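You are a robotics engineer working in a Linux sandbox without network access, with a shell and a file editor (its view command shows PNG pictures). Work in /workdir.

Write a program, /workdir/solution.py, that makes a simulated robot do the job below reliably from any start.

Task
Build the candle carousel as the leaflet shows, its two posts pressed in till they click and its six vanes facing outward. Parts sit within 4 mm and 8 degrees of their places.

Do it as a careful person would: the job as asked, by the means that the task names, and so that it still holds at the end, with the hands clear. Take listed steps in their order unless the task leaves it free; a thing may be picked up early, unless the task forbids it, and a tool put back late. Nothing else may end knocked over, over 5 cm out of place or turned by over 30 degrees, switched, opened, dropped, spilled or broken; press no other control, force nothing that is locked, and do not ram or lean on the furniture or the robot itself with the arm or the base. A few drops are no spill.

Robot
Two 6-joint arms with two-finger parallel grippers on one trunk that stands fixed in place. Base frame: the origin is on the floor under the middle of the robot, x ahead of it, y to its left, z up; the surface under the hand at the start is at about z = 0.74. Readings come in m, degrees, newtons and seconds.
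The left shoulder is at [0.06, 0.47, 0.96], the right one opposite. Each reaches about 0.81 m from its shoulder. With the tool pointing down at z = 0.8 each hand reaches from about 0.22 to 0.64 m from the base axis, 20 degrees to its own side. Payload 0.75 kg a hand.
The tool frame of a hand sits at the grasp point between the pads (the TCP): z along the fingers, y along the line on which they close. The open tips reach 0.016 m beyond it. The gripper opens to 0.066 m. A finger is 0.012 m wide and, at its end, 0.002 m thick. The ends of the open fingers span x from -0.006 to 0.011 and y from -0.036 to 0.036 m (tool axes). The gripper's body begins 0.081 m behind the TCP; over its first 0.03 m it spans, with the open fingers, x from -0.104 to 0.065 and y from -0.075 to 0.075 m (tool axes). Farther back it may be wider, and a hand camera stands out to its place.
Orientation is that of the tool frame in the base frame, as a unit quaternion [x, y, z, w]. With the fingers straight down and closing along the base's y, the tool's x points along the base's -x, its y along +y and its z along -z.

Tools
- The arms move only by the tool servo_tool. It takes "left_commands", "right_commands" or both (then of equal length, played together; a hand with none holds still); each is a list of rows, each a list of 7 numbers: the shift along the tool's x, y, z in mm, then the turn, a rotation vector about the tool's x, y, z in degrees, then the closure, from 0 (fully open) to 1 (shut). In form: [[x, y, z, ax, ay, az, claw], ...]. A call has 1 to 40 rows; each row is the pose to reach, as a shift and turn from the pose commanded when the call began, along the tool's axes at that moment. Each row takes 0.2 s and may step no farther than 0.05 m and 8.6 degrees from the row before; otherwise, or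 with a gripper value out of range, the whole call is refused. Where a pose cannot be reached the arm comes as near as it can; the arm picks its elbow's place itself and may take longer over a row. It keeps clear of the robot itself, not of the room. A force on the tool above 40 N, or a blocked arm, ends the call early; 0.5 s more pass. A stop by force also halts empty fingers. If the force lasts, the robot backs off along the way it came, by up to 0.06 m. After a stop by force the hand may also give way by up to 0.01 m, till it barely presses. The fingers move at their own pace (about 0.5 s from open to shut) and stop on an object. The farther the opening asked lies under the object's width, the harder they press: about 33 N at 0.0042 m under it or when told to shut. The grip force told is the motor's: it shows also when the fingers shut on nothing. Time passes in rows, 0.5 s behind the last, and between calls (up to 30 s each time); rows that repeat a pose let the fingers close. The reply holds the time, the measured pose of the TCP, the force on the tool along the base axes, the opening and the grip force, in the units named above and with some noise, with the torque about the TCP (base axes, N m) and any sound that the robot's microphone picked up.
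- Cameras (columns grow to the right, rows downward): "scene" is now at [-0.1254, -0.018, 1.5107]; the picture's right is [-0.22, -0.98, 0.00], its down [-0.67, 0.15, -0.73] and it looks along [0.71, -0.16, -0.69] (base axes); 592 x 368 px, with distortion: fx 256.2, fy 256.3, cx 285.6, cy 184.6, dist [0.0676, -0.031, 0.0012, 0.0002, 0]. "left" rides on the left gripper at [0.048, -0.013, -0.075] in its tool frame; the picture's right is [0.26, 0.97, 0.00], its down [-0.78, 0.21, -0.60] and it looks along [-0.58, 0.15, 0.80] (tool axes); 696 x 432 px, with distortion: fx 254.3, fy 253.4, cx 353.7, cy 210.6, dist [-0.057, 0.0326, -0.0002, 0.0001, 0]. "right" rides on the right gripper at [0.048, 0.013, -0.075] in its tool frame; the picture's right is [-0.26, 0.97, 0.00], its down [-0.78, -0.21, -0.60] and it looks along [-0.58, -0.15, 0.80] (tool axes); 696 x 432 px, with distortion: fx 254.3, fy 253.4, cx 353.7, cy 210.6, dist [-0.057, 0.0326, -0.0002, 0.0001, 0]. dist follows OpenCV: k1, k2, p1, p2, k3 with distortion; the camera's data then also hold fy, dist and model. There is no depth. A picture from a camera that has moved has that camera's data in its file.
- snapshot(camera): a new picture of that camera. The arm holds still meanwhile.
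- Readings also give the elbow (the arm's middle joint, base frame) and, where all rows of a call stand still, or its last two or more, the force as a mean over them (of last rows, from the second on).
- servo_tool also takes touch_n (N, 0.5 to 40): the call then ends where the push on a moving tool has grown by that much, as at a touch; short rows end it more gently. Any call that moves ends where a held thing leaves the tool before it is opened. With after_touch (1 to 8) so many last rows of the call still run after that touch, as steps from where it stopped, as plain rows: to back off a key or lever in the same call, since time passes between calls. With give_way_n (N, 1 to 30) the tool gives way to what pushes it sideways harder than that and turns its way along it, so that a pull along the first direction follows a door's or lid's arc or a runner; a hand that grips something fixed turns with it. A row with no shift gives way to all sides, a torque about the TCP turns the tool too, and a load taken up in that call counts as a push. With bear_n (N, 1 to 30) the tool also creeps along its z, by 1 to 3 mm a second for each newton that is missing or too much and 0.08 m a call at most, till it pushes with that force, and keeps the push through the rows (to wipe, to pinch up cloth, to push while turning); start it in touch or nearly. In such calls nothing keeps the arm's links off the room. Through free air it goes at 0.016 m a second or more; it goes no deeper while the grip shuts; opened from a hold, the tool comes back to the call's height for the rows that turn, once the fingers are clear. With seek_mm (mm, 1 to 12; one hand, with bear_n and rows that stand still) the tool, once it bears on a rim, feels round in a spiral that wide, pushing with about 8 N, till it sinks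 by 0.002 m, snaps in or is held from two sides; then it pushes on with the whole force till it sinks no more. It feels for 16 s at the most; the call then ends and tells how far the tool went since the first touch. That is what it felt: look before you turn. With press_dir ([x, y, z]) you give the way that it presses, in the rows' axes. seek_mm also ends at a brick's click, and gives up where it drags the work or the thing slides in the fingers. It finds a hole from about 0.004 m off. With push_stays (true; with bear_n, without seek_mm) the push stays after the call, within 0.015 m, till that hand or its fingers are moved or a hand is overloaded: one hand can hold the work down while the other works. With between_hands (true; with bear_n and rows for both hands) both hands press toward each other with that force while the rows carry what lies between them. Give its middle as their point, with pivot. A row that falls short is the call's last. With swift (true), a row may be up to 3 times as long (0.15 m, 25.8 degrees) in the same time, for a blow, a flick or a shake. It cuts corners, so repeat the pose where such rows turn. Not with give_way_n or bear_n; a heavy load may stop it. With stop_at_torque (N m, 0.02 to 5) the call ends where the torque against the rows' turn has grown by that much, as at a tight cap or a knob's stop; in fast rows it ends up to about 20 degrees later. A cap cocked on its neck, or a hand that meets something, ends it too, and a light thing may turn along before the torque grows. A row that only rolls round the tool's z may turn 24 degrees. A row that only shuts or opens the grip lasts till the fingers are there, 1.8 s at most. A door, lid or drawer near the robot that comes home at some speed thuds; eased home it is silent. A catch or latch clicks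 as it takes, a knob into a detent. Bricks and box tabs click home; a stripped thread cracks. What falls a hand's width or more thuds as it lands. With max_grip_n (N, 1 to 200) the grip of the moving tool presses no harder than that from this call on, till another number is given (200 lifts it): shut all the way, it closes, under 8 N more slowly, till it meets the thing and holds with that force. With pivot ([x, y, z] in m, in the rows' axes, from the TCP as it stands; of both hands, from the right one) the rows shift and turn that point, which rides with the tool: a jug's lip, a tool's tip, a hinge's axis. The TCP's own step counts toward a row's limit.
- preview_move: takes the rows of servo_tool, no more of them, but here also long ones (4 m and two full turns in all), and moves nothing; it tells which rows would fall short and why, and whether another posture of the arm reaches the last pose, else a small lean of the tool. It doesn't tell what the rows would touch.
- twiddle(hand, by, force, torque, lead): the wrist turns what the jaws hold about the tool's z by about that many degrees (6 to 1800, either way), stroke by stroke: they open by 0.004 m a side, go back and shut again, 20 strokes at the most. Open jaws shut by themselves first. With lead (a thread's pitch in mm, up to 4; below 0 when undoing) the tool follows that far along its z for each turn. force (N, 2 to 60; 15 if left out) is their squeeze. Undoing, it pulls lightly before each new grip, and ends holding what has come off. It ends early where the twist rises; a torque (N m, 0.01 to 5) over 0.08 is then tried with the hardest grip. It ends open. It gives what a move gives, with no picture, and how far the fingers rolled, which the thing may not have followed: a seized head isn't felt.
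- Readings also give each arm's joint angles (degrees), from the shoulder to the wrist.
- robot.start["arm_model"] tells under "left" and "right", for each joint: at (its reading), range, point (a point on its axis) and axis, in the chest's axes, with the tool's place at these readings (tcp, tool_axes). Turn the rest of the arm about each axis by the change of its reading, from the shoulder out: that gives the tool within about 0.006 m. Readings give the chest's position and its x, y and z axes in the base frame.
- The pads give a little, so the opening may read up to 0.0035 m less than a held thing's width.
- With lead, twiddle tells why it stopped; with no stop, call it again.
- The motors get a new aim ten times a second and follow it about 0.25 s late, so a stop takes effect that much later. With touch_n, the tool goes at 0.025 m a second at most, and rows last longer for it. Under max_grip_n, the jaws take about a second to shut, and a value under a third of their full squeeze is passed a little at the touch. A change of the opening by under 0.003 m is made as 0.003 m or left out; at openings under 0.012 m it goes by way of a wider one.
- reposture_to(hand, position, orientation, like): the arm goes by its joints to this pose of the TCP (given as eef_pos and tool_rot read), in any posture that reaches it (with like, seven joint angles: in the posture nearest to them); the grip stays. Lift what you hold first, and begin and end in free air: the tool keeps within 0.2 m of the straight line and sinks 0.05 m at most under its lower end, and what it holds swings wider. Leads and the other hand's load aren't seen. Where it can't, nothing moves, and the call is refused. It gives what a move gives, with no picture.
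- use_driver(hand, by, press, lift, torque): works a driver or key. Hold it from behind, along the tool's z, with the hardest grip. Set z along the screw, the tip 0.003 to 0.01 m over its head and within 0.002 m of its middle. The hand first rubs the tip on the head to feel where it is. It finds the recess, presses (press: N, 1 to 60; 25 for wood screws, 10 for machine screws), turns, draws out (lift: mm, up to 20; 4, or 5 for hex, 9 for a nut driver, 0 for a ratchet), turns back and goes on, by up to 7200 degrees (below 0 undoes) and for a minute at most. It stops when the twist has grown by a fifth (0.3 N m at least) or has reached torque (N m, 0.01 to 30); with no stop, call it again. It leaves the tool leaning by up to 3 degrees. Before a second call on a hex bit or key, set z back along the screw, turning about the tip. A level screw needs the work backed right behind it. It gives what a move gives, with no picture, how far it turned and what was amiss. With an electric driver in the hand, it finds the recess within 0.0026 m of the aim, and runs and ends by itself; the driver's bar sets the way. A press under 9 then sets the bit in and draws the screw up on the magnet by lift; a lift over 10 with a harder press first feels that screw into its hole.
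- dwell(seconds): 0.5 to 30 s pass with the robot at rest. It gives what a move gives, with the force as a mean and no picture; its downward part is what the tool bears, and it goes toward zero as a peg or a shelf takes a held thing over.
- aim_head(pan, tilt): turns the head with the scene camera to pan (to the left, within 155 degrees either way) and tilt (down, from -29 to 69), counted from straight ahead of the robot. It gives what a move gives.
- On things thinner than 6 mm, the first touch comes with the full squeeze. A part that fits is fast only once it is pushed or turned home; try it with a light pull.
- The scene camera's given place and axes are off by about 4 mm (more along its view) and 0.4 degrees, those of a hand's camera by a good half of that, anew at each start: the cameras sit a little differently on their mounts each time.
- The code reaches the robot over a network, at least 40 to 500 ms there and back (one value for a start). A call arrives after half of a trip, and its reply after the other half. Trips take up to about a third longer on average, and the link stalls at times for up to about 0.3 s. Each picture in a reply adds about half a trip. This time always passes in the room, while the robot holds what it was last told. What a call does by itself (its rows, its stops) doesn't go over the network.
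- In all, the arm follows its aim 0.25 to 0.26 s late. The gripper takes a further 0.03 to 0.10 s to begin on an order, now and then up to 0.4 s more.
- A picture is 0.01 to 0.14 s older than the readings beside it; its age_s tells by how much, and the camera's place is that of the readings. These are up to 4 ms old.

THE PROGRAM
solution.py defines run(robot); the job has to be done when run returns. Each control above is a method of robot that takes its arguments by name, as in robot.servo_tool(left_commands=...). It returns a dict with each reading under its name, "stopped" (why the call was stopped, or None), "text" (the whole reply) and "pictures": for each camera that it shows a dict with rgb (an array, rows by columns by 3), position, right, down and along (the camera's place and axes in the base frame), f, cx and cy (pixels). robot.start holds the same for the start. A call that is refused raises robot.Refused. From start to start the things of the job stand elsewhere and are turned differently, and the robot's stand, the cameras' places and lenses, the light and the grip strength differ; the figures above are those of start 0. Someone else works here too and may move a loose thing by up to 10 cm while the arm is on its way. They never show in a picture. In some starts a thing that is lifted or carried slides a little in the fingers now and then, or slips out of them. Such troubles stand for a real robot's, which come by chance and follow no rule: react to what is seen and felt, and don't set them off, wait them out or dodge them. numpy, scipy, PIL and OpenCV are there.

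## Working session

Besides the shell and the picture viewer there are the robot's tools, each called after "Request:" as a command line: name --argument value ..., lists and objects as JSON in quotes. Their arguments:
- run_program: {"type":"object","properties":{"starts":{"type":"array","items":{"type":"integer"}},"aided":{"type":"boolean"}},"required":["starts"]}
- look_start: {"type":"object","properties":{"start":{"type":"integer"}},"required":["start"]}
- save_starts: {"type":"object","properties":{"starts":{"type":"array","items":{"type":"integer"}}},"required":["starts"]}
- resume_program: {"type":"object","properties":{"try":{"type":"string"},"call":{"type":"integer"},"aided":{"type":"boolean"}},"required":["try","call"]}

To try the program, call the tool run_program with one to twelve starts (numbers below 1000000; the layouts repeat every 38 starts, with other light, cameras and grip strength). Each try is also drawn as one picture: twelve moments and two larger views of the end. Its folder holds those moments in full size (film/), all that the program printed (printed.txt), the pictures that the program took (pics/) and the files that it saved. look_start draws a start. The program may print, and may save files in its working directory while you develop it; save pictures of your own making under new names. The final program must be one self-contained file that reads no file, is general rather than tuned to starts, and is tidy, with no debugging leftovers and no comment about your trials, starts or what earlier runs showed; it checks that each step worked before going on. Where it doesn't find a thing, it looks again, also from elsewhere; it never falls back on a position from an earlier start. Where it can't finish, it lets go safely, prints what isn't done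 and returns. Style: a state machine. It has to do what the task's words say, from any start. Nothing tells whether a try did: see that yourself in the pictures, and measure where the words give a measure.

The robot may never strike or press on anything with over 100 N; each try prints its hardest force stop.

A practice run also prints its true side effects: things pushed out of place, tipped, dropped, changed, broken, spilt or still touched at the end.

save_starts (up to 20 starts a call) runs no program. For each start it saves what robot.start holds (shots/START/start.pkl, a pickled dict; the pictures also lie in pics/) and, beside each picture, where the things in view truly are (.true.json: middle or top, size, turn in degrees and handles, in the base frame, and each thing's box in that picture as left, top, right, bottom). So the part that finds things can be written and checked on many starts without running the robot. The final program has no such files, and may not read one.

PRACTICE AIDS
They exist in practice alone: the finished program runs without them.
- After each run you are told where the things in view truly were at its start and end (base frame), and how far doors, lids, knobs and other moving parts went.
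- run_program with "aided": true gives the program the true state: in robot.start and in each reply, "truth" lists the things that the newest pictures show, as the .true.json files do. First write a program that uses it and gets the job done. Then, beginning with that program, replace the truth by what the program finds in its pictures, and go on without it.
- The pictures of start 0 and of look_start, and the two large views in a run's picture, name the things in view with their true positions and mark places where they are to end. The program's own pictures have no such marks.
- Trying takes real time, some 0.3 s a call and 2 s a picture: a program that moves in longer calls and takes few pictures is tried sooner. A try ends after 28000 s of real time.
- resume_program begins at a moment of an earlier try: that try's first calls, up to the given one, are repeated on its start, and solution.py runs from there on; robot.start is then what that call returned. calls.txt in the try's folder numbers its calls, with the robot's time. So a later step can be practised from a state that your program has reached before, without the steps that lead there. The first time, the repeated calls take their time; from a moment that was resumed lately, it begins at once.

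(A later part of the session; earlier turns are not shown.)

```bash
cd /workdir; cat src/e_arm.py src/f_plan.py
```

```text
# ----------------------------------------------------------------------------- arms

SHOULDERS = {"left": np.array([0.06, 0.47, 0.96]), "right": np.array([0.06, -0.47, 0.96])}
UPPER, BEND, FORE, HAND = np.hypot(0.3, 0.05955), np.arctan2(0.05955, 0.3), 0.3, 0.1997
LIMITS = np.array([[-120, -95, 20, -160, 10, -168], [120, 66, 160, 160, 120, 168]]) * DEG
FULL_OPENING = 0.066
TIP = np.array([2.0, 0, 16]) * MM                               # the middle of the fingertips in the tool frame
STIFFNESS = np.array([140, 280, 400, 85, 130, 85])              # N m a radian
MASSES = (0.8, (0, 0, 0.18)), (0.75, (0, 0, 0.15)), (0.85, (-0.008, 0, -0.115))
SAG = np.array([0, 0.17, 0.1, 0.6, 0.45, 0.6]) * DEG            # for each N m of weight
FRICTION = np.array([0.13, 0.55, 0.38, 0.18, 0.22, 0.18]) * DEG
LOADED_FRICTION = np.array([0, 0.075, 0, 0, 0, 0]) * DEG
CALIBRATION = np.array([7 * MM] * 3 + [0.6 * DEG] * 3 + [3 * DEG] * 6 + [2 * MM] * 3 + [0.25 * DEG] * 3)
STEADINESS = np.diag([0.3 * MM] * 3 + [0.06 * DEG] * 3) ** 2


def links(q):
    """The poses of upper arm, forearm and tool, seen from the shoulder."""
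    q = np.moveaxis(q, -1, 0)
    upper, fore = euler("ZY", q[0], q[1] + BEND), euler("ZY", q[0], q[1] + q[2])
    hand = fore @ euler("ZYZ", *q[3:])
    elbow = upper[..., 2] * UPPER
    return pose(upper), pose(fore, elbow), pose(hand, elbow + fore[..., 2] * FORE + hand[..., 2] * HAND)


def joints_for(T):
    """The joint angles that give a tool pose seen from the shoulder; NaN where it is out of reach."""
    x, y, z = np.moveaxis(T[..., :3, 3] - T[..., :3, 2] * HAND, -1, 0)
    cos = (x * x + y * y + z * z - UPPER ** 2 - FORE ** 2) / (2 * UPPER * FORE)
    bend, swing = np.arccos(np.clip(cos, -1, 1)), np.arctan2(y, x)
    lean = np.arctan2(np.hypot(x, y), z) - np.arctan2(FORE * np.sin(bend), UPPER + FORE * np.cos(bend))
    M = np.swapaxes(euler("ZY", swing, lean + bend), -1, -2) @ T[..., :3, :3]
    q = np.stack([swing, lean - BEND, bend + BEND, np.arctan2(M[..., 1, 2], M[..., 0, 2]),
                  np.arccos(np.clip(M[..., 2, 2], -1, 1)), np.arctan2(M[..., 2, 1], -M[..., 2, 0])], -1)
    return np.where((cos > 1)[..., None], np.nan, q)


def jacobian(q):
    return gap(links(q + 1e-6 * np.eye(6))[2], links(q)[2]).T / 1e-6


def lead(q, slack):
    """How far the joints' aims lie beyond their angles, against the arm's weight and their friction."""
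    probes = np.asarray(q)[..., None, :] + np.vstack([np.zeros(6), 1e-6 * np.eye(6)])
    energy = 9.81 * sum(mass * apply(T, middle)[..., 2] for T, (mass, middle) in zip(links(probes), MASSES))
    burden = (energy[..., 1:] - energy[..., :1]) / 1e-6
    return SAG * burden + slack * (FRICTION + LOADED_FRICTION * np.abs(burden))


def hand_bodies(T, opening):
    fingers = [Body(shape, T @ pose(p=Y * side * opening / 2), halo=1 * MM) for shape, side in zip(FINGERS, (1, -1))]
    return fingers + [Body(PALM, T, halo=3 * MM)]


class Trouble(Exception):
    """A step went wrong in a way that a fresh look may mend."""


class Arm:
    """One arm: where it truly is, as its camera has taught, and how to move it against its friction."""

    def __init__(self, robot, side):
        self.robot, self.side = robot, side
        self.shoulder = pose(p=SHOULDERS[side])
        self.stand = self.shoulder.copy()
        self.errors = np.zeros(18)  # of the stand, the joints' zeros and the camera's mount
        self.doubt = np.diag(CALIBRATION ** 2)
        self.sightings = []
        self.slack = np.zeros(6)    # from -1 to 1: which way each joint's friction is taken up
        self.rest = np.array([-15 * np.sign(SHOULDERS[side][1]), -25, 100, 0, 85, 0]) * DEG
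        self.claw = 0.0
        self.clicks = 0
        self.held = None
        self.other = None
        self.read(robot.start)
        self.aim = self.q + lead(self.q, 0)
        self.mount = inv(self.reading) @ camera_pose(robot.start["pictures"][side])

    def read(self, reply):
        self.reply = reply
        self.reading = pose(Rotation.from_quat(reply[self.side + "_tool_rot"]).as_matrix(), reply[self.side + "_eef_pos"])
        self.q = joints_for(inv(self.shoulder) @ self.reading)
        self.opening = reply[self.side + "_grip_width"]

    def servo(self, rows, **options):
        reply = self.robot.servo_tool(**{self.side + "_commands": rows}, **options)
        self.read(reply)
        self.other.read(reply)
        self.clicks += "snap" in reply["text"]
        if reply["stopped"]:
            self.slack, self.aim = np.zeros(6), self.q
        return not reply["stopped"]

    def links(self, q=None, errors=None):
        errors = self.errors if errors is None else errors
        stand = nudged(self.stand, errors[..., :6])
        return [stand @ T for T in links((self.q if q is None else q) + errors[..., 6:12])]

    def tool(self, q=None):
        return self.links(q)[2]

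    def lens(self, errors=None):
        """The camera's pose in the tool frame."""
        return nudged(self.mount, (self.errors if errors is None else errors)[..., 12:])

    def solve(self, T):
        """Joint readings for tool poses in the world; NaN where the joints' ranges forbid them."""
        q = joints_for(inv(nudged(self.stand, self.errors[:6])) @ T) - self.errors[6:12]
        return np.where(np.all((q > LIMITS[0]) & (q < LIMITS[1]), -1, keepdims=True), q, np.nan)

    def bodies(self):
        upper, fore, tool = self.links()
        return hand_bodies(tool, self.opening) + [Body(UPPER_ARM, upper, halo=5 * MM), Body(FOREARM, fore, halo=5 * MM)]

    def camera(self, q):
        """The camera's pose at joint readings q, and how it changes with each of the errors."""
        errors = self.errors + np.vstack([np.zeros(18), 1e-6 * np.eye(18)])
        T = self.links(np.asarray(q)[..., None, :], errors)[2] @ self.lens(errors)
        return T[..., 0, :, :], np.swapaxes(gap(T[..., 1:, :, :], T[..., :1, :, :]), -1, -2) / 1e-6

    def vagueness(self):
        """How far the tool may lie from where it is thought to be."""
        J = self.camera(self.q)[1][:3]
        return np.sqrt(np.linalg.eigvalsh(J @ self.doubt @ J.T)[-1])

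    def learn(self, q, T, spread):
        """Fits the errors anew, with one more sighting of the camera's true pose."""
        self.sightings.append((q, T, np.linalg.inv(spread + STEADINESS)))
        q, T, weight = map(np.array, zip(*self.sightings))
        for _ in range(3):
            expected, J = self.camera(q)
            miss = gap(T, expected)
            trust = 1 / (1 + np.einsum("ni,nij,nj->n", miss, weight, miss) / 30 * (len(q) > 5))
            JW = np.swapaxes(J, 1, 2) @ weight * trust[:, None, None]
            self.doubt = np.linalg.inv((JW @ J).sum(0) + np.diag(CALIBRATION ** -2))
            self.errors = self.errors + self.doubt @ (np.einsum("nij,nj->i", JW, miss) - self.errors / CALIBRATION ** 2)

    def send(self, goals):
        """Moves the joints' aims through the given ones, a row each where the rows' limits allow."""
        aims = [self.aim]
        for goal in goals:
            for n in itertools.count(1):
                steps = np.linspace(aims[-1], goal, n + 1)
                T = links(steps)[2]
                step = gap(T[1:], T[:-1])
                if norm(step[:, :3]).max() < 0.049 and norm(step[:, 3:]).max() < 8.4 * DEG:
                    break
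            aims += list(steps[1:])
        T = links(np.array(aims))[2]
        for first in range(0, len(T) - 1, 40):
            rows = inv(T[first]) @ T[first + 1:first + 41]
            rows = np.c_[rows[:, :3, 3] / MM, turn_of(rows[:, :3, :3]) / DEG, np.full(len(rows), self.claw)]
            self.aim = aims[first + len(rows)]
            if not self.servo(rows.tolist()):
                raise Trouble(f"the {self.side} arm was stopped: {self.reply['stopped']}")

    def follow(self, path, speed=1.0):
        """Moves through joint readings, taking up each joint's friction the way it is to go."""
        path = np.vstack([self.q, path])
        fine = np.vstack([np.linspace(a, b, 8, endpoint=False) for a, b in zip(path, path[1:])] + [path[-1]])
        T = links(fine)[2]
        step = gap(T[1:], T[:-1])
        length = np.r_[0, np.cumsum(np.maximum(norm(step[:, :3]) / 0.044, norm(step[:, 3:]) / (7.6 * DEG)) + 1e-9)]
        pace = np.ones(int(np.ceil(length[-1] / speed)))
        pace = np.r_[0.5, pace, 0.5, 0.2] if len(pace) > 1 and speed > 0.2 else pace
        marks = np.r_[0, np.cumsum(pace)] / pace.sum() * length[-1]
        rows = np.stack([np.interp(marks, length, column) for column in fine.T], 1)
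        slack = [self.slack]
        for change in np.diff(rows, axis=0):
            slack.append(slack[-1] + np.clip(np.abs(change) / (0.06 * DEG), 0, 1) * (np.sign(change) - slack[-1]))
        self.slack = slack[-1]
        self.send(rows + lead(rows, np.array([slack[1]] + slack[1:])))
        idle = lead(self.q, 0)
        moved = ((self.q - path[0]) * self.slack > 0.2 * DEG) & (np.abs(self.slack) > 0.7)
        felt = np.clip((self.aim - self.q - idle) / (lead(self.q, 1) - idle), -1, 1)
        self.slack = np.where(moved, np.sign(self.slack), felt)
        self.aim = self.q + lead(self.q, self.slack)

    def postures(self, *poses):
        """The joint readings along straight lines through tool poses."""
        way, poses = [], (self.tool(), *poses)
        for start, end in zip(poses, poses[1:]):
            step = gap(end, start)
            n = 1 + int(max(norm(step[:3]) / 0.012, norm(step[3:]) / (3 * DEG)))
            way += list(nudged(start, np.outer(np.arange(1, n + 1) / n, step)))
        path = self.solve(np.array(way))
        if not np.abs(np.diff(np.vstack([self.q, path]), axis=0)).max() < 60 * DEG:
            raise Trouble(f"the {self.side} arm is at the end of its reach")
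        return path

    def line(self, *poses, speed=0.25):
        self.follow(self.postures(*poses), speed)

    def peck(self, T, lift, touching):
        """Rises above a tool pose and comes down on it, each time with the joints' friction set alike.

        Where it ends beside its way, or short of it without `touching`, the aims are taken to be off by that.
        """
        top, bottom = self.postures(shifted(T, lift))[-1], self.postures(T)[-1]
        slack = np.where(bottom > top, 1, -1)
        run_up = top - slack * np.maximum(0.2 * DEG - np.abs(bottom - top) / 2, 0)
        way = np.linspace(top, bottom, 5)[[0, 0, 1, 2, 3, 4]]
        self.send([run_up + lead(top, -slack)] * 2 + list(way + lead(way, slack)))
        short = (self.tool() - T)[:3, 3] @ lift / (lift @ lift)
        if touching:
            self.aim = self.aim + 0.4 * (self.q - bottom - min(short, 0.5) * (short > 0) * (top - bottom))
        else:
            self.aim = self.aim + 0.65 * (self.q - bottom)
        self.relax()

    def sink(self, shift, force=np.zeros(3)):
        """Moves on slowly from where the tool is, with a push behind it."""
        start, end = self.q, self.postures(shifted(self.tool(), shift))[-1]
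        slack = np.clip((end - start) / (0.02 * DEG * norm(shift) / MM), -1, 1)
        way = np.linspace(start, end, 2 + int(norm(shift) / (2.5 * MM)))
        self.send(way + lead(way, slack) + self.torques(force) / STIFFNESS)
        self.relax()

    def torques(self, force):
        """What the joints have to give for the fingertips to push with a force in the world."""
        force, q = self.stand[:3, :3].T @ force, self.q + self.errors[6:12]
        return jacobian(q).T @ np.r_[force, np.cross(links(q)[2][:3, :3] @ TIP, force)]

    def bear(self, force):
        """Changes the aims, by what the motors tell of their effort, so that they push with a force."""
        felt = self.reply.get(self.side + "_mean force", self.reply[self.side + "_contact_force"])
        given = -jacobian(self.q).T @ np.r_[felt, self.reply[self.side + "_wrist_torque"]]
        aim = self.aim + 0.8 * (self.torques(force) - given) / STIFFNESS
        self.slack = np.zeros(6)
        self.send([(self.aim + aim) / 2] + [aim] * 4)

    def relax(self):
        """Gives up any push, so that the arm neither creeps nor springs; a joint that moves tells of a wrong aim."""
        self.slack = np.zeros(6)
        for _ in range(2):
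            before, idle = self.q, self.q + lead(self.q, 0)
            if np.abs(idle - self.aim).max() > 0.12 * DEG:
                self.send(np.linspace(self.aim, idle, 3)[1:])
            moved = np.abs(self.q - before) > 0.35 * DEG
            self.aim = np.where(moved, self.q + lead(self.q, 0.7 * np.sign(self.q - before)), self.aim)
            if not moved.any():
                break

    def grip(self, opening, force=200):
        self.claw = float(np.clip(1 - opening / FULL_OPENING, 0, 1))
        self.servo([[0.0] * 6 + [self.claw]] * 2, max_grip_n=force)
# ----------------------------------------------------------------------------- grasps and room to move

BACK_OFF = 0.04
PLAY = 0.011  # how much wider than a thing the fingers open
TURNS = pose(turn(Z, np.arange(24) * 15 * DEG))
SYMMETRY = dict(tealight=TURNS, post=TURNS, rotor=TURNS, tree=TURNS, hub=TURNS, bridge=TURNS[::12], vane=TURNS[:1])
Grasp = collections.namedtuple("Grasp", "T width cost firm")


def pinches(point, width, tilts, depths, R=np.eye(3), cost=0.0, firm=True, sides=(0,)):
    """Tool poses that close along R's y on a point, leaning from R's -z, with the tips `depths` mm past it."""
    for tilt, depth, side in itertools.product(tilts, depths, sides):
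        axes = R @ turn(Y, tilt * DEG) @ turn(Z, side * DEG) @ DOWN
        T = pose(axes, np.array(point) * MM - axes @ (TIP - Z * depth * MM))
        yield Grasp(T, width * MM, cost + 0.15 * (max(depths) - depth) + 0.3 * abs(tilt) / 90, firm)


def grasps_of(kind):
    slight, steep, any_way = np.arange(-50, 51, 10), np.arange(-60, 61, 15), np.arange(-180, 180, 20)
    across, both = turn(Z, 90 * DEG), (0, 180)
    if kind == "tealight":
        found = [*pinches((0, 0, 10), 38, slight, (1, 3)),
                 *pinches((0, 0, 6), 38, 180 + slight, (2,), firm=False)]
    elif kind == "post":
        found = [g for z in (35, 60, 85, 105) for g in pinches((0, 0, z), 16, any_way, (6,))]
    elif kind == "rotor":
        found = [g for z in (50, 85) for g in pinches((0, 0, z), 14, any_way, (6,))]
    elif kind == "tree":
        found = [g for z, width, cost in ((13, 22.5, 0.2), (25, 18, 0), (37, 13, 0.2))
                 for g in pinches((0, 0, z), width, np.arange(-170, 180, 10), (5,), cost=cost)]
    elif kind == "bridge":
        found = [g for y in (-50, -25, 0, 25, 50)
                 for g in pinches((0, y, 4.4), 24, steep, (2,), across, abs(y) / 50, sides=both)]
    elif kind == "hub":
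        found = [*pinches((0, 0, 24), 19.2, np.arange(-70, 71, 10), (5,)),
                 *pinches((34, 0, 7.6), 15.2, (60, 90, 120), (4,), turn(X, 90 * DEG), 1.0, False, both)]
    else:
        found = [*pinches((0, 0, 28), 11.7, slight, (5,), sides=both),
                 *pinches((0, 0, 24), 11.7, any_way[np.abs(any_way) > 50], (4,), cost=0.5, firm=False, sides=both)]
        for tilt, y, z in ((-80, 1.5, 35), (-70, 0.7, 33.7), (-60, 0, 32.3), (-50, -1, 30.7), (-40, -2, 29.4), (-30, 1, 30),
                           (-20, 0, 30), (-10, -2.5, 29.5), (0, -4.5, 29.5), (15, -5.7, 30), (35, -5.7, 31.5)):
            found += pinches((0, y, z), 11.7, (tilt,), (0,), across, 0.4 + abs(tilt + 30) / 60, sides=both)
        for R in (np.eye(3), across):
            found += pinches((0, 0, 7), 6.8, any_way[np.abs(any_way) > 70], (3,), R, 0.5, False, both)
        for x in (32, 50):
            found += pinches((x, 0, BLADE_HEIGHT), 2, any_way, (3,), BLADE @ turn(X, 90 * DEG), 0.5, False, both)
    found = Grasp(*map(np.array, zip(*found)))
    fits = hand_room(found.T, found.width + PLAY, [Body(SHAPES[kind], np.eye(4))], 2 * MM) > 0.5 * MM
    return Grasp(*(values[fits] for values in found))


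def clearance(shape, T, obstacles, far):
    """For each pose of a shape, how far it stays from the obstacles, up to `far`."""
    least = np.full(len(T), far)
    for body in obstacles:
        local = inv(body.T) @ T
        near = np.flatnonzero(body.shape.distance(apply(local, shape.middle), shape.radius + far) < shape.radius + far)
        for some in np.array_split(near, 1 + len(near) // 100) if len(near) else ():
            distance = body.shape.distance(apply(local[some], shape.skin).reshape(-1, 3), far)
            least[some] = np.minimum(least[some], distance.reshape(len(some), -1).min(1))
    return least


def hand_room(T, opening, obstacles, far):
    apart = np.multiply.outer(opening * np.ones(len(T)) / 2, Y)
    room = clearance(PALM, T, obstacles, far + 5 * MM) - 5 * MM
    for shape, side in zip(FINGERS, (1, -1)):
        on = room > 0
        room[on] = np.minimum(room[on], clearance(shape, T[on] @ pose(p=side * apart[on]), obstacles, far))
    return room


GRASPS = {kind: grasps_of(kind) for kind in COUNTS}


def arm_room(arm, q, opening, obstacles, far, load=None):
    """How far the arm, and a part that it holds, stay from the obstacles at each posture."""
    upper, fore, tool = arm.links(q)
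    room = hand_room(tool, opening, obstacles, far)
    for shape, T in [(FOREARM, fore), (UPPER_ARM, upper)] + ([(load.shape, tool @ load.grasp)] if load else []):
        on = room > 0
        room[on] = np.minimum(room[on], clearance(shape, T[on], obstacles, far))
    return room


def strain(q):
    """How awkward postures are: stretched, with the wrist straight or twisted, or near a joint's end."""
    q = q / DEG
    cost = (np.maximum(56 - q[..., 2], 0) / 11) ** 2 + (np.maximum(32 - q[..., 4], 0) / 12) ** 2
    cost += (q[..., 3] / 90) ** 2 + (q[..., 5] / 200) ** 2 + (np.maximum(np.abs(q[..., 5]) - 145, 0) / 15) ** 2
    return np.nan_to_num(cost + (np.maximum(q[..., 4] - 105, 0) / 10) ** 2, nan=np.inf)


def backed(T, by=BACK_OFF):
    return T @ pose(p=-Z * by)


def reaching(arm, places, grasps, rise, obstacles):
    """The cost of each grasp (rows) on a part at each place (columns).

    The hand has to get there open, straight along its fingers, and to move the part by `rise`.
    """
    T = places[None] @ grasps.T[:, None]
    q = arm.solve(np.stack([T, backed(T, BACK_OFF / 2), backed(T), shifted(T, rise)], 2))
    cost = strain(q).max(2) + 0.5 * strain(q[:, :, 0])
    cost[~(np.abs(q - q[:, :, :1]).max((2, 3)) < 50 * DEG)] = np.inf
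    opening = np.broadcast_to(grasps.width[:, None] + PLAY, cost.shape)
    for stage, least in enumerate((0.6 * MM, 2 * MM, 5 * MM, 2 * MM)):
        on = np.isfinite(cost)
        room = arm_room(arm, q[:, :, stage][on], opening[on], obstacles, least + 4 * MM)
        cost[on] += np.where(room > least, ((least + 4 * MM - room) / (4 * MM)) ** 2, np.inf)
    return cost


@functools.cache
def pairings(kind):
    """The cost of one hand with each grasp meeting the other with each grasp, at each of the part's like turns."""
    grasps, spins = GRASPS[kind], SYMMETRY[kind][::3] if len(SYMMETRY[kind]) > 2 else SYMMETRY[kind]
    cost = np.full((len(grasps.T), len(grasps.T), len(spins)), np.inf)
    if kind != "tealight":
        for i, (T, width) in enumerate(zip(grasps.T, grasps.width)):
            cost[i] = meeting(T, width, spins[None] @ grasps.T[:, None], grasps.width[:, None])
    return cost, spins


def meeting(T, width, others, widths):
    """The cost of a hand at T meeting a second one at each of the other poses, on the same part."""
    apart = angle(others[..., :3, 2], T[:3, 2]) / DEG
    cost = np.where(apart > 65, (np.maximum(110 - apart, 0) / 45) ** 2, np.inf)
    openings = np.broadcast_to(widths + PLAY, cost.shape)
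    for first, second in ((T, others), (T, backed(others, 0.02)), (backed(T, 0.02), others)):
        on = np.isfinite(cost)
        room = hand_room(second[on], openings[on], hand_bodies(first, width + PLAY), 12 * MM)
        cost[on] += np.where(room > 4 * MM, ((12 * MM - room) / (8 * MM)) ** 2, np.inf)
    return cost


def route(arm, goal, obstacles, margin=0.015):
    """Joint postures that lead the arm clear of the obstacles to a goal, or None."""
    chance = np.random.default_rng(0)
    levers = np.array([0.6, 0.6, 0.45, 0.2, 0.2, 0.12])
    ends = np.array([arm.q, goal])
    at_ends, places = arm_room(arm, ends, arm.opening, obstacles, margin, arm.held), arm.tool(ends)[:, :3, 3]

    def clear(a, b):
        q = np.linspace(a, b, 2 + int(np.abs(b - a) @ levers / 0.014))[1:]
        from_ends = norm(arm.tool(q)[:, None, :3, 3] - places)
        needed = np.minimum((0.8 * at_ends - 1 * MM + 0.1 * from_ends).min(1), 0.9 * margin)
        return all(np.all(arm_room(arm, q[k::4], arm.opening, obstacles, margin, arm.held) > needed[k::4])
                   for k in range(min(4, len(q))))

    def shortened(path):
        if len(path) < 3:
            return path[1:]
        k = next(k for k in range(len(path) - 1, 0, -1) if k == 1 or clear(path[0], path[k]))
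        return [path[k]] + shortened(path[k:])

    if clear(*ends):
        return [goal]
    trees = [[[q]] for q in ends]  # the ways that lead out from either end
    for attempt in range(400):
        own, other = trees[attempt % 2], trees[1 - attempt % 2]
        way = own[chance.integers(len(own))]
        if chance.random() < 0.5:
            T = backed(arm.tool(way[-1]), chance.uniform(0, 0.06))
            q = arm.solve(shifted(T, chance.normal(size=3) * 0.015 + Z * chance.uniform(0, 0.08)))
        else:
            lift = chance.uniform(0, 30) * np.array([0, -1, 0.4, 0, 0.3, 0])
            q = np.clip(way[-1] + (lift + chance.normal(size=6) * min(attempt / 4, 15)) * DEG, *LIMITS)
        if np.isfinite(q).all() and clear(way[-1], q):
            own.append(way + [q])
            for meet in (other[0], other[-1], max(other, key=lambda way: arm.tool(way[-1])[2, 3]))[:len(other)]:
                if clear(q, meet[-1]):
                    path = own[-1] + meet[::-1]
                    return shortened(path[::-1] if attempt % 2 else path)
    return None


def facing(point, distances, elevations, rolls=(0, 45, -45, 90, -90, 180)):
    """Tool poses from which the hand's camera sees a point beyond the fingertips."""
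    ways = itertools.product(np.arange(0, 360, 20), elevations, rolls, distances)
    azimuth, elevation, roll, distance = np.array(list(ways), float).T
    R = euler("ZYZ", azimuth * DEG, (elevation - 90) * DEG, roll * DEG) @ DOWN
    return pose(R, point - (R @ np.c_[0.02 + 0 * distance, 0 * distance, distance][..., None])[..., 0])
```

```bash
cd /workdir; cat src/g_shop.py
```

```text
# ----------------------------------------------------------------------------- the workshop

class Part(Body):
    def __init__(self, kind, T):
        super().__init__(SHAPES[kind], T)
        self.kind = kind
        self.grasp = None   # its pose in the frame of the tool that holds it
        self.width = None   # where it is held
        self.seat = None    # where it has been built in
        self.parent = None  # the part that it rides on, at the pose `local`
        self.local = None
        self.clicked = False


class Workshop:
    """The robot and what it knows of the bench."""

    def __init__(self, robot):
        self.robot = robot
        self.arms = [Arm(robot, side) for side in SHOULDERS]
        self.arms[0].other, self.arms[1].other = self.arms[::-1]
        self.kit, self.room = Body(KIT, np.eye(4)), Body(ROOM, np.eye(4))  # the kit holds the base till that may shift
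        self.deck, self.base = Body(DECK, np.eye(4)), Part("base", np.eye(4))
        self.parts = []
        self.chance = np.random.default_rng(0)
        self.setbacks = 0  # in the step at hand; they make the choices vary
        self.unknown = [Body(HAZE, np.eye(4))]

    def carry(self):
        for arm in self.arms:
            if arm.held:
                arm.held.T = arm.tool() @ arm.held.grasp
        for part in sorted((part for part in self.parts if part.parent), key=lambda part: part.seat.number):
            part.T = part.parent.T @ part.local

    def things(self, *without):
        self.carry()
        return [self.kit, self.room, self.deck] + [part for part in (self.base, *self.parts) if part not in without]

    def obstacles(self, arm, *without):
        return self.things(arm.held, *without) + self.unknown + arm.other.bodies()

    def screen(self, view, doubt=0.0):
        """Tells a view where the robot stands in it; `doubt` widens the other arm's share."""
        for arm in self.arms:
            for body in arm.bodies():
                own = view.arm is arm
                if not own or body.shape in FINGERS:
                    body.halo += 0 if own else doubt
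                    view.screens.append(body)
        view.screens.append(self.deck)

    def find_kit(self):
        """Finds the mat with the base in the head's picture and makes that the world frame."""
        view = View(self.robot.snapshot(camera="scene")["pictures"]["scene"], hold=holding(4, 0.4))
        eye, start = view.T, pose(p=(0.48, 0, MAT_HEIGHT))
        kit = Body(KIT, start)
        view.free &= ~view.covered([body for arm in self.arms for body in arm.bodies()], 6)
        x, y, spin = grid((0.15, 0.01), (0.3, 0.01), (18 * DEG, 3 * DEG)).T
        cameras = start @ inv(pose(turn(Z, spin), start[:3, 3] + np.c_[x, y, 0 * x])) @ eye
        found = eye @ inv(view.best_camera(kit, cameras, 3)) @ start
        kit = Body(KIT, found, holding((20, 20, 2), (0.1, 0.1, 5)))
        fit([view], [kit], reaches=(6, 4, 3, 2, 2, 2))
        if agreement([view], kit)[0] < 0.45:
            return False
        self.deck.T = inv(kit.T)
        for arm in self.arms:
            arm.stand = self.deck.T @ arm.shoulder
        return True

    def shoot(self, arm):
        """A picture of a hand's camera, placed by the kit in it, which also teaches the arm its errors."""
        picture = self.robot.snapshot(camera=arm.side)["pictures"][arm.side]
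        arm.q = joints_for(inv(arm.shoulder) @ camera_pose(picture) @ inv(arm.mount))
        expected, J = arm.camera(arm.q)
        spread = np.sqrt(np.diag(J @ arm.doubt @ J.T))
        lost = spread[3:].max() > 0.4 * DEG
        view = View(picture, expected, holding(3 + 2 * spread[:3] / MM, 0.6 + 2 * spread[3:] / DEG), arm)
        self.screen(view, 4 * arm.other.vagueness())
        if lost:
            fingers, view.screens = view.screens, []
            view.free &= ~view.covered(fingers, 10)
            for slack, span, step in ((4, min(3 * spread[3:].max() / DEG, 9), 1), (2, 1, 0.5)):
                swing = turn(grid((span, step), (span, step), (span, 2 * step)) * DEG)
                view.T = view.best_camera(self.kit, view.T @ pose(swing), slack)
        known = [part for part in self.things() if isinstance(part, Part)]
        fit([view], [self.kit], known, (12, 10, 8, 6, 4, 3, 2, 2) if lost else (4, 3, 2, 2))
        share, count = agreement([view], self.kit, known)
        view.hold = None
        if share > 0.6 and count > 100:
            arm.learn(arm.q, view.T, view.spread)
            expected = arm.camera(arm.q)[0]
            view.T = nudged(expected, STEADINESS @ np.linalg.solve(STEADINESS + view.spread, gap(view.T, expected)))
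        else:
            view.T = expected
        view.screens = []
        self.screen(view, 4 * arm.other.vagueness())
        return view

    def travel(self, arm, q, *without):
        path = route(arm, q, self.obstacles(arm, *without)) if np.isfinite(q).all() else None
        if path is None:
            raise Trouble(f"the {arm.side} arm finds no way")
        arm.follow(path, 0.7 if arm.held else 1.0)
        if norm(arm.tool()[:3, 3] - arm.tool(q)[:3, 3]) > 0.025:
            raise Trouble(f"the {arm.side} arm fell short")

    def park(self, arm):
        if np.abs(arm.q - arm.rest).max() > 10 * DEG:
            self.travel(arm, arm.rest)

    def whim(self, cost):
        return cost + 0.4 * min(self.setbacks, 4) * self.chance.random(np.shape(cost))

    def vantage(self, arm, marks, unlike, more=()):
        """The posture from which the arm's camera sees some points well and crosswise to another, or None."""
        point = marks.mean(0)
        T = facing(point, (0.05, 0.08, 0.12, 0.18, 0.25), (5, 20, 35, 50))
        q = arm.solve(T)
        eye = apply(T, arm.lens()[:3, 3])
        cost = 0.4 * strain(q) + 8 * norm(eye - point) + 0.1 * norm(q - arm.q)
        cost = self.whim(cost + 2 * (unit(eye - point) @ unit(unlike - point)) ** 2)
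        few = np.argsort(np.nan_to_num(cost, nan=np.inf))[:min(np.isfinite(cost).sum(), 1000)]
        obstacles = self.obstacles(arm) + list(more)
        few = few[arm_room(arm, q[few], arm.opening, obstacles, 0.03, arm.held) > 0.025]
        best, least = None, np.inf
        for i in few[:150]:
            if cost[i] < least:
                hidden = np.zeros(len(marks), bool)
                for body in obstacles:
                    hidden |= body.shape.hides(apply(inv(body.T), marks), apply(inv(body.T), eye[i]), body.halo)
                if cost[i] + 6 * hidden.mean() < least:
                    best, least = q[i], cost[i] + 6 * hidden.mean()
        return best

    def tour(self, arm, spots, distances, count, views):
        """Adds up to `count` pictures that show the spots best from where the views so far do not."""
        points = spots[np.random.default_rng(len(views)).permutation(len(spots))[:30]]
        T = np.vstack([facing(point, distances, (50, 70, 85))[k % 3::3] for k, point in enumerate(points)])
        q = arm.solve(T)
        q = q[strain(q) < 1.5]
        q = q[::1 + len(q) // 1200]
        margin = 0.025 + min(2 * arm.vagueness(), 0.035)
        q = q[arm_room(arm, q, arm.opening, self.obstacles(arm), margin + 0.01, arm.held) > margin]
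        cameras = arm.tool(q) @ arm.lens()
        blank = View(self.robot.start["pictures"][arm.side], arm.lens())
        blank.free &= ~blank.covered(hand_bodies(np.eye(4), arm.opening)[:2], 15)
        uv, depth = blank.project(spots, cameras)
        rays = cameras[:, None, :3, 3] - spots
        gain = blank.at(blank.free, uv, False) * (depth > 0.05) / (1 + (norm(rays) / 0.4) ** 4)
        counted = 0
        for _ in range(count if len(q) else 0):
            for view in views[counted:]:
                ray = view.T[:3, 3] - spots
                shown = view.at(view.free, view.project(spots)[0], False) & view.shows(spots, self.parts)
                alike = np.maximum(np.sum(unit(rays) * unit(ray), -1), 0) ** 6
                gain = gain * (1 - shown / (1 + (norm(ray) / 0.5) ** 4) * (0.5 + 0.45 * alike))
            counted = len(views)
            worth = gain.sum(1) / (1 + 0.3 * strain(q) + 0.1 * norm(q - arm.q))
            self.travel(arm, q[np.argmax(worth)])
            views.append(self.shoot(arm))
            gain[np.argmax(worth)] = 0

    def judge(self, kind, T, views, reaches=(5, 4, 3, 2, 2)):
        """Fits a guessed part to the pictures; gives it with its merit."""
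        part, bodies = Part(kind, T), [body for body in self.things() if body is not self.room]
        seeing = [views[i] for i in witnesses(views, apply(T, part.shape.middle + Z * 0.012), self.parts, 6)]
        if not seeing or clearance(part.shape, T[None], self.parts, 1 * MM)[0] < -5 * MM:
            return 0, part
        part.hold = holding(4, 8, lever=T[:3, :3] @ part.shape.middle)
        fit(seeing, [part], bodies, reaches)
        part.hold = None
        merit, count = verdict(part, seeing, bodies)
        support = clearance(part.shape, part.T[None], self.things(), 0.02)[0]
        return merit * count / (count + 6) - 0.03 * max(support / MM - 1.5, 0), part

    def has_room(self, part):
        """Whether a part that seems to be found is neither one already known nor lies within one."""
        cores = apply(part.T, np.array(COLOURS[part.kind][1]) * MM)
        shared = (np.mean(other.shape.distance(apply(inv(other.T), cores), 0.01) < 1 * MM) for other in self.parts)
        return max(shared, default=0) < 0.5 and clearance(part.shape, part.T[None], self.parts, MM)[0] > -2.5 * MM

    def search(self, kind, views, spots, wanted):
        """Finds up to so many more parts of a kind, in the racks or near some spots."""
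        racked = [pose(turn(Z, spin * DEG), np.array(at) * MM) for *at, spin in RACKED.get(kind, ())]
        found = []
        for loose in (False, True):
            if len(found) < wanted:
                poses = distinct(kind, guesses(kind, views, spots, [self.kit, self.base, *self.parts]), 8 + 6 * wanted) if loose else racked
                judged = sorted((self.judge(kind, T, views) for T in poses), key=lambda pair: -pair[0])
                for merit, part in judged:
                    if merit > 0.5 and len(found) < wanted and self.has_room(part):
                        found.append(part)
                        self.parts.append(part)
        return found

    def refit(self, parts, views, holds, reaches=(6, 4, 3, 2, 2)):
        """Fits known parts to new pictures, and gives the merit of each."""
        bodies = [self.kit, self.deck, self.base, *self.parts]
        for part, hold in zip(parts, holds):
            part.prior, part.hold = part.T.copy(), hold
        fit(views, parts, bodies, reaches, [rider for part in parts for rider in self.riders(part) if rider.kind not in PERIODS])
        for part in parts:
            part.hold = None
            if part.parent:
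                part.local = inv(part.parent.T) @ part.T
            for arm in self.arms:
                if arm.held is part:
                    part.grasp = inv(arm.tool()) @ part.T
        self.carry()
        return [verdict(part, views, bodies) for part in parts]

    def riders(self, parent):
        return [part for part in self.parts if part.parent is parent]

    def survey(self, views, watched=()):
        """Follows the base, which may have slid, and some built parts, which may have leaned or spun."""
        self.base.T = pose(turn(Z, yaw_of(self.base.T)), self.base.T[:3, 3] * [1, 1, 0])
        self.refit([self.base], views, [holding((1.5, 1.5, 0.3), (0.1, 0.1, 1.2))], (8, 6, 4, 3, 2, 2))
        for part in watched:
            shift = (1.5, 1.5, 1) if part.kind == "hub" else (0.5, 0.5, 1)
            if part.kind in PERIODS:
                self.find_spin(part, views)
            spin = 4 if part.kind in PERIODS else 0.01
            self.refit([part], views, [holding(shift, (2.5, 2.5, spin), part.T[:3, :3])], (8, 6, 4, 3, 2, 2))

    def find_spin(self, parent, views):
        """Sees how the rotor or the hub is turned, by its holes and by what rides on it."""
        spins = np.arange(-28, 29, 2)
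        score = -0.002 * np.abs(spins)
        T = parent.T @ pose(turn(Z, spins * DEG))
        riders = self.riders(parent)
        for view in views:
            score = score + Evidence(view, parent.kind, (), 2).marks(T) / len(views)
            evidence = Evidence(view, riders[0].kind, (), 3) if riders else None
            for rider in riders:
                score = score + evidence.score(T @ rider.local)[:, 0] / len(views)
        parent.local = parent.local @ pose(turn(Z, spins[np.argmax(score)] * DEG))
        self.carry()

    def feel(self, arm, views):
        """Finds how a held part lies in the fingers, between which it may have slid and swung."""
        self.carry()
        part, tool = arm.held, arm.tool()
        pinch = apply(tool, TIP - Z * 0.004)

        def settled(T):
            part.grasp = inv(tool) @ T
            hold = holding((1.5, 0.5, 1.5), (1.5, 4, 1.5), tool[:3, :3], pinch - T[:3, 3])
            return self.refit([part], views, [hold], (8, 6, 4, 3, 2, 2))[0][0], part.T

        start = part.T
        merit, T = settled(start)
        if merit < 0.6:
            x, z, swing = grid((0.015, 0.003), (0.015, 0.003), (60 * DEG, 4 * DEG)).T
            tip = pose(p=TIP - Z * 0.004)
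            tries = tool @ tip @ pose(turn(Y, swing), np.c_[x, 0 * x, z]) @ inv(tool @ tip) @ start
            score = sum(Evidence(view, part.kind, (), 3).score(tries)[:, 0] for view in views)
            for k in np.argsort(-score)[:24:4]:
                better, there = settled(tries[k])
                if better > merit + 0.08:
                    merit, T = better, there
        part.grasp = inv(tool) @ T
        self.carry()
        return merit
```

```bash
cd /workdir; cat src/h_hands.py
```

```text
# ----------------------------------------------------------------------------- what the hands can do

RISE = 0.03 * Z
HANDOVER = 3.0  # what passing a part to the other hand costs, beside awkward postures and narrow room
SQUEEZE = collections.defaultdict(lambda: 200, tealight=10)
ANY_WAY = Rotation.from_quat(np.random.default_rng(0).normal(size=(1200, 4))).as_matrix()


def one_grasp(T, width):
    return Grasp(T[None], np.array([width]), np.zeros(1), np.ones(1, bool))


class Hands(Workshop):
    def lose(self, part, why):
        """Forgets where a part is, so that it will be looked for, first where it was last."""
        self.carry()
        self.parts.remove(part)
        self.last_seen[part.kind] = apply(part.T, part.shape.middle)
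        for arm in self.arms:
            arm.held = None if arm.held is part else arm.held
        for rider in self.riders(part):
            rider.parent = rider.seat = None
        raise Trouble(f"a {part.kind} {why}")

    def widest(self, T, width, part, more=()):
        """How far the fingers may open round a part."""
        openings = np.minimum(width + np.array([1, 1.5, 2, 2.5]) * PLAY, FULL_OPENING)
        room = hand_room(np.array([T] * 4), openings, self.things(part) + list(more), 6 * MM)
        return openings[max(np.sum(np.cumprod(room > 5 * MM)) - 1, 0)]

    def sight(self, arm, part):
        """Sees where the part that a hand is heading for lies now."""
        view = self.shoot(arm)
        if part.seat:
            self.survey([view], [part.parent] if part.parent.kind in PERIODS else ())
        self.carry()
        hold = holding(2.5, 4, lever=part.T[:3, :3] @ part.shape.middle)
        merit, count = self.refit([part], [view], [hold], (8, 6, 4, 3, 2, 2))[0]
        note(f"  sees {part.kind}", gap(part.T, part.prior) / U, "%.2f %d" % (merit, count))
        if merit < 0.35 and count > 12 and part is not arm.other.held:
            self.lose(part, "is not where it was")

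    def approach(self, arm, part, G, within):
        """Brings the hand to the pose G on a part, steering by its camera."""
        planned = part.T @ G

        def goal():
            kept = shifted(planned, apply(part.T @ G, TIP) - apply(planned, TIP))
            return kept if strain(arm.solve(part.T @ G)) > strain(arm.solve(kept)) + 1 else part.T @ G

        self.travel(arm, arm.solve(backed(planned)))
        self.sight(arm, part)
        for attempt in range(4):
            for _ in range(3):
                arm.line(backed(goal(), 0.012), speed=0.2)
                note("  at 12", gap(inv(goal()) @ arm.tool(), pose(p=-0.012 * Z))[:3] / MM)
                if norm((inv(goal()) @ arm.tool())[:2, 3]) < 3.5 * MM:
                    break
                arm.line(backed(goal(), 0.028))
            arm.line(goal(), speed=0.2)
            arm.relax()
            self.sight(arm, part)
            off = apply(inv(goal()) @ arm.tool(), TIP) - TIP
            note("  at 0", off / MM)
            if np.all(np.abs(off) < np.array(within) * MM * (1 + attempt / 4)):
                return
            arm.line(backed(goal(), 0.028))
        raise Trouble(f"the {arm.side} hand does not get to a {part.kind}")

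    def close_on(self, arm, part, G, width):
        """Takes a part with the grasp G, and gives its pose in the tool frame."""
        arm.grip(self.widest(part.T @ G, width, part, arm.other.bodies()))
        self.approach(arm, part, G, (2.2, 1.6 if part.seat else 2.2, 2.2))
        arm.grip(0, SQUEEZE[part.kind])
        note("  closed", arm.opening, gap(arm.tool(), part.T @ G) / U)
        if not -5.5 * MM < arm.opening - width < 3 * MM:
            self.let_go(arm, width, part)
            raise Trouble(f"the fingers missed a {part.kind}")
        off = gap(inv(part.T @ G) @ arm.tool() @ pose(p=TIP), pose(p=TIP)) * [1, 0, 1, 0, 1, 0]
        return inv(G @ nudged(pose(p=TIP), off) @ pose(p=-TIP))

    def let_go(self, arm, width, part):
        arm.relax()
        self.carry()
        arm.held, T = None, arm.tool()
        arm.grip(self.widest(T, width, part, arm.other.bodies()))
        arm.line(backed(T, 0.012), backed(T), speed=0.2)

    def retreat(self, arm):
        """Takes the hand a little way off, where it has the most room."""
        T = arm.tool()
        ways = unit(np.array([Z - T[:3, 2], -T[:3, 2], Z, *(0.6 * COMPASS + Z - T[:3, 2])]))
        T = shifted(T, ways[:, None] * np.array([[0.008], [0.018], [0.03]]))
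        q = arm.solve(T)
        room = np.full(q.shape[:2], -1.0)
        on = np.abs(q - arm.q).max(2) < 30 * DEG
        room[on] = arm_room(arm, q[on], arm.opening, self.obstacles(arm), 0.015, arm.held)
        best = np.argmax(room.sum(1) - 1e-4 * np.arange(len(ways)))
        if room[best, -1] > 2 * MM:
            arm.line(T[best, -1], speed=0.15)

    def free_spots(self, radius, *without):
        """Places on the mat that have room for something and that both arms can reach, the best first."""
        spots = grid((0.09, 0.015), (0.3, 0.015), (0, 1)) - X * 0.08
        spots = spots[spots[:, 0] > MAT[0] * MM + 0.02 + radius / 2]
        room = np.min([body.shape.distance(apply(inv(body.T), spots + Z * 0.01), 0.1)
                       for body in (Body(KIT_ITEMS, np.eye(4)), *self.parts) if body not in without], 0)
        far = np.max([norm(spots - arm.stand[:3, 3]) for arm in self.arms], 0)
        return spots[np.argsort(self.whim(10 * far + 80 * np.maximum(radius + 0.02 - room, 0)))[:12]]

    def shed(self, arm):
        """Lets go, just above the mat, of something that hangs in the fingers in an unknown way."""
        R = euler("ZY", *(grid((180, 30), (45, 15)) * DEG).T) @ DOWN
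        T = pose(R, self.free_spots(0.05)[:, None] + Z * 0.015 - R @ TIP).reshape(-1, 4, 4)
        cost = reaching(arm, T, one_grasp(np.eye(4), 0.04), 0.09 * Z, self.things())[0] + np.arange(len(T)) / len(T)
        T = T[np.argmin(cost)]
        self.park(arm.other)
        self.travel(arm, arm.solve(shifted(T, 0.09 * Z)))
        arm.line(T, speed=0.15)
        arm.relax()
        arm.grip(0.05)
        arm.held = None
        self.last_seen = dict.fromkeys(self.last_seen, apply(T, TIP))
        arm.line(shifted(T, 0.06 * Z))

    def check_hold(self, arm, views=()):
        merit = self.feel(arm, [self.shoot(arm), *views])
        note("  holds %.2f" % merit, arm.opening, apply(inv(arm.held.grasp), TIP) / MM, inv(arm.held.grasp)[:3, 2])
        if merit < 0.35 or arm.opening < arm.held.width - 6 * MM:
            self.lose(arm.held, "slipped from the fingers")

    def pick(self, arm, part, G, width):
        self.park(arm.other)
        part.grasp, part.width = self.close_on(arm, part, G, width), width
        arm.held, part.parent, part.seat = part, None, None
        arm.line(shifted(arm.tool(), RISE), speed=0.15)
        self.check_hold(arm)

    def hand_over(self, giver, G, width):
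        """Passes the held part to the other hand, which takes it with the grasp G."""
        part, taker = giver.held, giver.other
        middle = self.deck.T[1, 3]
        places = [(x, middle + y, z) for x in (-0.14, -0.08) for y in (-0.1, 0, 0.1) for z in (0.13, 0.2, 0.27)]
        T = pose(ANY_WAY, np.array(places)[:, None] - ANY_WAY @ part.shape.middle).reshape(-1, 4, 4)
        q = np.array([giver.solve(T @ inv(part.grasp)), giver.solve(backed(T @ inv(part.grasp))),
                      taker.solve(T @ G), taker.solve(backed(T @ G))])
        cost = self.whim(strain(q).sum(0) / 2 + 4 * T[:, 2, 3] + 0.1 * norm(q[0] - giver.q))
        few = np.argsort(np.nan_to_num(cost, nan=np.inf))[:min(np.isfinite(cost).sum(), 400)]
        for arm, postures in zip((giver, giver, taker, taker), q):
            few = few[arm_room(arm, postures[few], width + PLAY, self.things(part), 0.03, arm.held) > 0.025]
        if not len(few):
            raise Trouble(f"the hands find no place to pass a {part.kind}")
        note("meet", cost[few[0]], T[few[0], :3, 3] / MM, q[0, few[0]] / DEG, q[2, few[0]] / DEG)
        self.park(taker)
        self.travel(giver, q[0, few[0]])
        giver.relax()
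        self.check_hold(giver)
        grasp = self.close_on(taker, part, G, width)
        self.let_go(giver, part.width, part)
        taker.held, part.grasp, part.width = part, grasp, width
        self.check_hold(taker, [self.shoot(giver)])
        self.park(giver)

    def lay_down(self, arm):
        """Puts the held part on the mat where it has room and, if that can be, where the other hand can take it."""
        part, grasps = arm.held, GRASPS[arm.held.kind]
        R = attitudes(part.kind)
        height = R[:, 2] @ part.shape.middle - (part.shape.corners @ R[:, 2].T).min(0)
        R = R[height < height.min() + 1.5 * MM] if part.kind != "rotor" else R[R[:, 2, 2] > 0.85]
        R = (R[:, None] @ SYMMETRY[part.kind][::2, :3, :3]).reshape(-1, 3, 3)
        R = R[self.chance.permutation(len(R))[:60]]
        lying = pose(R, -R @ part.shape.middle * [1, 1, 0] - np.outer((part.shape.corners @ R[:, 2].T).min(0), Z))
        spots = self.free_spots(part.shape.radius, part)
        T = shifted(lying, spots[:, None] + 1 * MM * Z).reshape(-1, 4, 4)
        cost = reaching(arm, T, one_grasp(inv(part.grasp), part.width), RISE, self.things(part))[0]
        cost += np.repeat(np.arange(len(spots)), len(lying)) * 0.1
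        cost[clearance(part.shape, shifted(T, 3 * MM * Z), self.things(part), 3 * MM) < 2 * MM] = np.inf
        if not np.isfinite(cost.min()):
            raise Trouble(f"no place is found to put a {part.kind} down")
        goal = T[np.argmin(cost)]
        self.park(arm.other)
        self.travel(arm, arm.solve(shifted(goal, RISE) @ inv(part.grasp)))
        self.check_hold(arm)
        arm.line(shifted(goal, 6 * MM * Z) @ inv(part.grasp), speed=0.15)
        for _ in range(3):
            self.carry()
            if part.T[2, 3] - goal[2, 3] > 0.5 * MM:
                arm.sink(-Z * (part.T[2, 3] - goal[2, 3] + 2.5 * MM))
        self.let_go(arm, part.width, part)
        self.confirm(part, [self.shoot(arm)])

    def confirm(self, part, views, watched=()):
        """Sees where a part has come to rest."""
        hold = holding(3, 5, lever=part.T[:3, :3] @ part.shape.middle)
        self.survey(views, watched)
        merit, count = self.refit([part], views, [hold], (8, 6, 4, 3, 2, 2))[0]
        note(f"  rests", gap(part.T, part.prior) / U, "%.2f %d" % (merit, count), part.T[:3, 3] / MM, part.T[:3, 2] / DEG, "base", gap(self.base.T, np.eye(4)) / U)
        if merit < 0.35 and count > 12:
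            self.lose(part, "did not stay where it was put")

    def watch(self, arm, marks, more=()):
        """Brings the other hand's camera to where it sees some points, and gives the arms that look."""
        q = self.vantage(arm.other, marks, (arm.tool() @ arm.lens())[:3, 3], more)
        if q is None:
            return [arm]
        self.travel(arm.other, q)
        arm.other.relax()
        return [arm, arm.other]

    def measure(self, arm, eyes, watched):
        """Sees how the held part, and what it is to go on, now lie."""
        views = [self.shoot(eye) for eye in eyes[::-1]]
        self.survey(views, watched)
        before = arm.held.grasp
        merit = self.feel(arm, views)
        if merit < 0.35 or arm.opening < arm.held.width - 6 * MM:
            self.lose(arm.held, "slipped from the fingers")
        self.slid = (gap(arm.held.grasp, before) / U).round(1), round(merit, 2), (gap(self.base.T, np.eye(4)) / U)[[0, 1, 5]].round(1), *(
            np.r_[part.T[:2, 2], yaw_of(part.T)].round(3) / DEG for part in watched)

    def enter(self, arm, eyes, watched, mouth):
        """Pecks till the held part has gone in; `mouth` gives its pose where it just begins to."""
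        part, height = arm.held, 3.5 * MM

        def off(look):
            """How far the part is above the mouth, and beside it."""
            if look:
                self.measure(arm, eyes, watched)
            self.carry()
            miss, up = (part.T - mouth())[:3, 3], mouth()[:3, 2]
            return miss @ up, miss - up * (miss @ up)

        for attempt in range(16):
            up = mouth()[:3, 2]
            if norm(off(False)[1]) > 0.02:
                break
            arm.peck(shifted(mouth(), up * height) @ inv(part.grasp), up * (6.5 + 3 * (height < 0)) * MM, height < 0)
            level, aside = off(height < 0 or off(False)[0] < 1.2 * MM)
            note("  peck", attempt, round(height / MM, 1), np.r_[aside[:2], level] / MM, *self.slid)
            for _ in range(2):
                if -2.5 * MM < level < -0.8 * MM:
                    arm.sink(-4 * MM * up - 0.5 * aside, -1.5 * up)
                    level, aside = off(True)
                    note("    coax", np.r_[aside[:2], level] / MM, *self.slid)
            if level <= -2.5 * MM:
                return
            if attempt > 0 or (norm(aside) < 1 * MM and level > 1.2 * MM):
                height = -3.5 * MM
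        raise Trouble(f"a {part.kind} does not find its way in")

    def push_home(self, arm, eyes, watched, home, within):
        """Slides the held part down till it is home or goes no farther."""
        part, last = arm.held, np.inf
        for force in (0, 2, 4, 6):
            self.carry()
            up, miss = home()[:3, 2], (part.T - home())[:3, 3]
            if miss @ up < within or (last - miss @ up < 0.5 * MM and miss @ up < within + 1 * MM):
                break
            last = miss @ up
            arm.sink(-0.5 * miss - up * (0.5 * last + 1.5 * MM), -force * up)
            self.measure(arm, eyes, watched)
            note("  push", (part.T[:3, 3] - home()[:3, 3]) / MM, gap(part.T, home())[3:] / DEG, *self.slid)

    def press(self, post):
        """Presses on the top of a post that stands in its hole, with shut fingers, till it clicks."""
        tilts = np.arange(-40, 41, 8) * DEG
        axes = turn(Y, tilts) @ DOWN
        touching = TIP + np.outer(np.clip(-tilts / (16 * DEG), -1, 1), X * 4 * MM)  # the tips' lowest part
        hover = pose(axes, Z * (post.shape.high[2] + 4 * MM) - (axes @ touching[..., None])[..., 0])
        ways = Grasp(hover, np.zeros(len(hover)), 2 * tilts ** 2, None)
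        costs = self.whim(np.array([reaching(arm, post.T @ TURNS, ways, -0.008 * Z, self.things(post))
                                    + ways.cost[:, None] for arm in self.arms]))
        if not np.isfinite(costs.min()):
            raise Trouble("no hand reaches the top of a post")
        a, i, k = np.unravel_index(np.argmin(costs), costs.shape)
        arm, G = self.arms[a], TURNS[k] @ hover[i]
        note("press", arm.side, costs.min(), G[:3, 2])
        self.park(arm.other)
        arm.grip(0)
        self.approach(arm, post, G, (1.8, 1.4, 2.5))
        before = arm.clicks
        arm.sink(-Z * ((arm.tool() - post.T @ G)[2, 3] + 5 * MM))
        inward = unit((self.base.T - post.T)[:3, 3] * [1, 1, 0])
        for force in (6, 13, 20, 26, 31, 34):
            off = (arm.tool() - post.T @ G)[:3, 3] + 4 * MM * Z
            if arm.clicks == before and norm(off[:2]) < 4 * MM and off[2] > -6 * MM:
                arm.bear(force * (0.04 * inward - Z))
                note("  bear", force, (arm.tool() - post.T @ G)[:3, 3] / MM + 4 * Z, arm.reply[arm.side + "_mean force"])
        post.clicked = arm.clicks > before
        arm.relax()
        arm.line(shifted(arm.tool(), 0.03 * Z))
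        arm.grip(FULL_OPENING)
        self.confirm(post, [self.shoot(arm)])

    def revolve(self, parent, by):
        """Turns the rotor or the hub about its axis, by as much of the angle as a hand can."""
        members = [parent] + self.riders(parent)
        obstacles = self.things(*members)
        for share in (1, 0.5, 0.25):
            arc = about(parent.T[:3, 3], turn(parent.T[:3, 2], np.linspace(0, by * share, 7)))
            options = []
            for arm, member in itertools.product(self.arms, members):
                grasps, spins = GRASPS[member.kind], SYMMETRY[member.kind]
                around = obstacles + [other for other in members if other is not member]
                cost = self.whim(reaching(arm, member.T @ spins, grasps, 0 * Z, around) + grasps.cost[:, None]
                                 + (member is not parent) + 2 * ~grasps.firm[:, None])
                for n in np.argsort(cost, None)[:min(np.isfinite(cost).sum(), 40)]:
                    i, k = np.unravel_index(n, cost.shape)
                    G = spins[k] @ grasps.T[i]
                    later = reaching(arm, arc[2::2] @ member.T, one_grasp(G, grasps.width[i]), 0 * Z, obstacles).max()
                    if np.abs(np.diff(arm.solve(arc @ member.T @ G), axis=0)).max() < 40 * DEG:
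                        options.append((cost[i, k] + later, arm, member, G, grasps.width[i]))
            cost, arm, member, G, width = min(options, key=lambda option: option[0], default=[np.inf] * 5)
            if np.isfinite(cost):
                break
        else:
            raise Trouble(f"no hand can turn the {parent.kind}")
        note("revolve", parent.kind, by / DEG, share, arm.side, member.kind, cost, apply(G, TIP) / MM, (member.T @ G)[:3, 2])
        self.park(arm.other)
        self.close_on(arm, member, G, width)
        start = arm.tool()
        arm.line(*arc[1:] @ start, speed=0.3)
        turned = gap(arm.tool(), start)[3:] @ parent.T[:3, 2]
        parent.local = parent.local @ pose(turn(Z, turned))
        self.let_go(arm, width, member)
        self.survey([self.shoot(arm)], [parent])
        note("  turned", turned / DEG, yaw_of(parent.T) / DEG)
```

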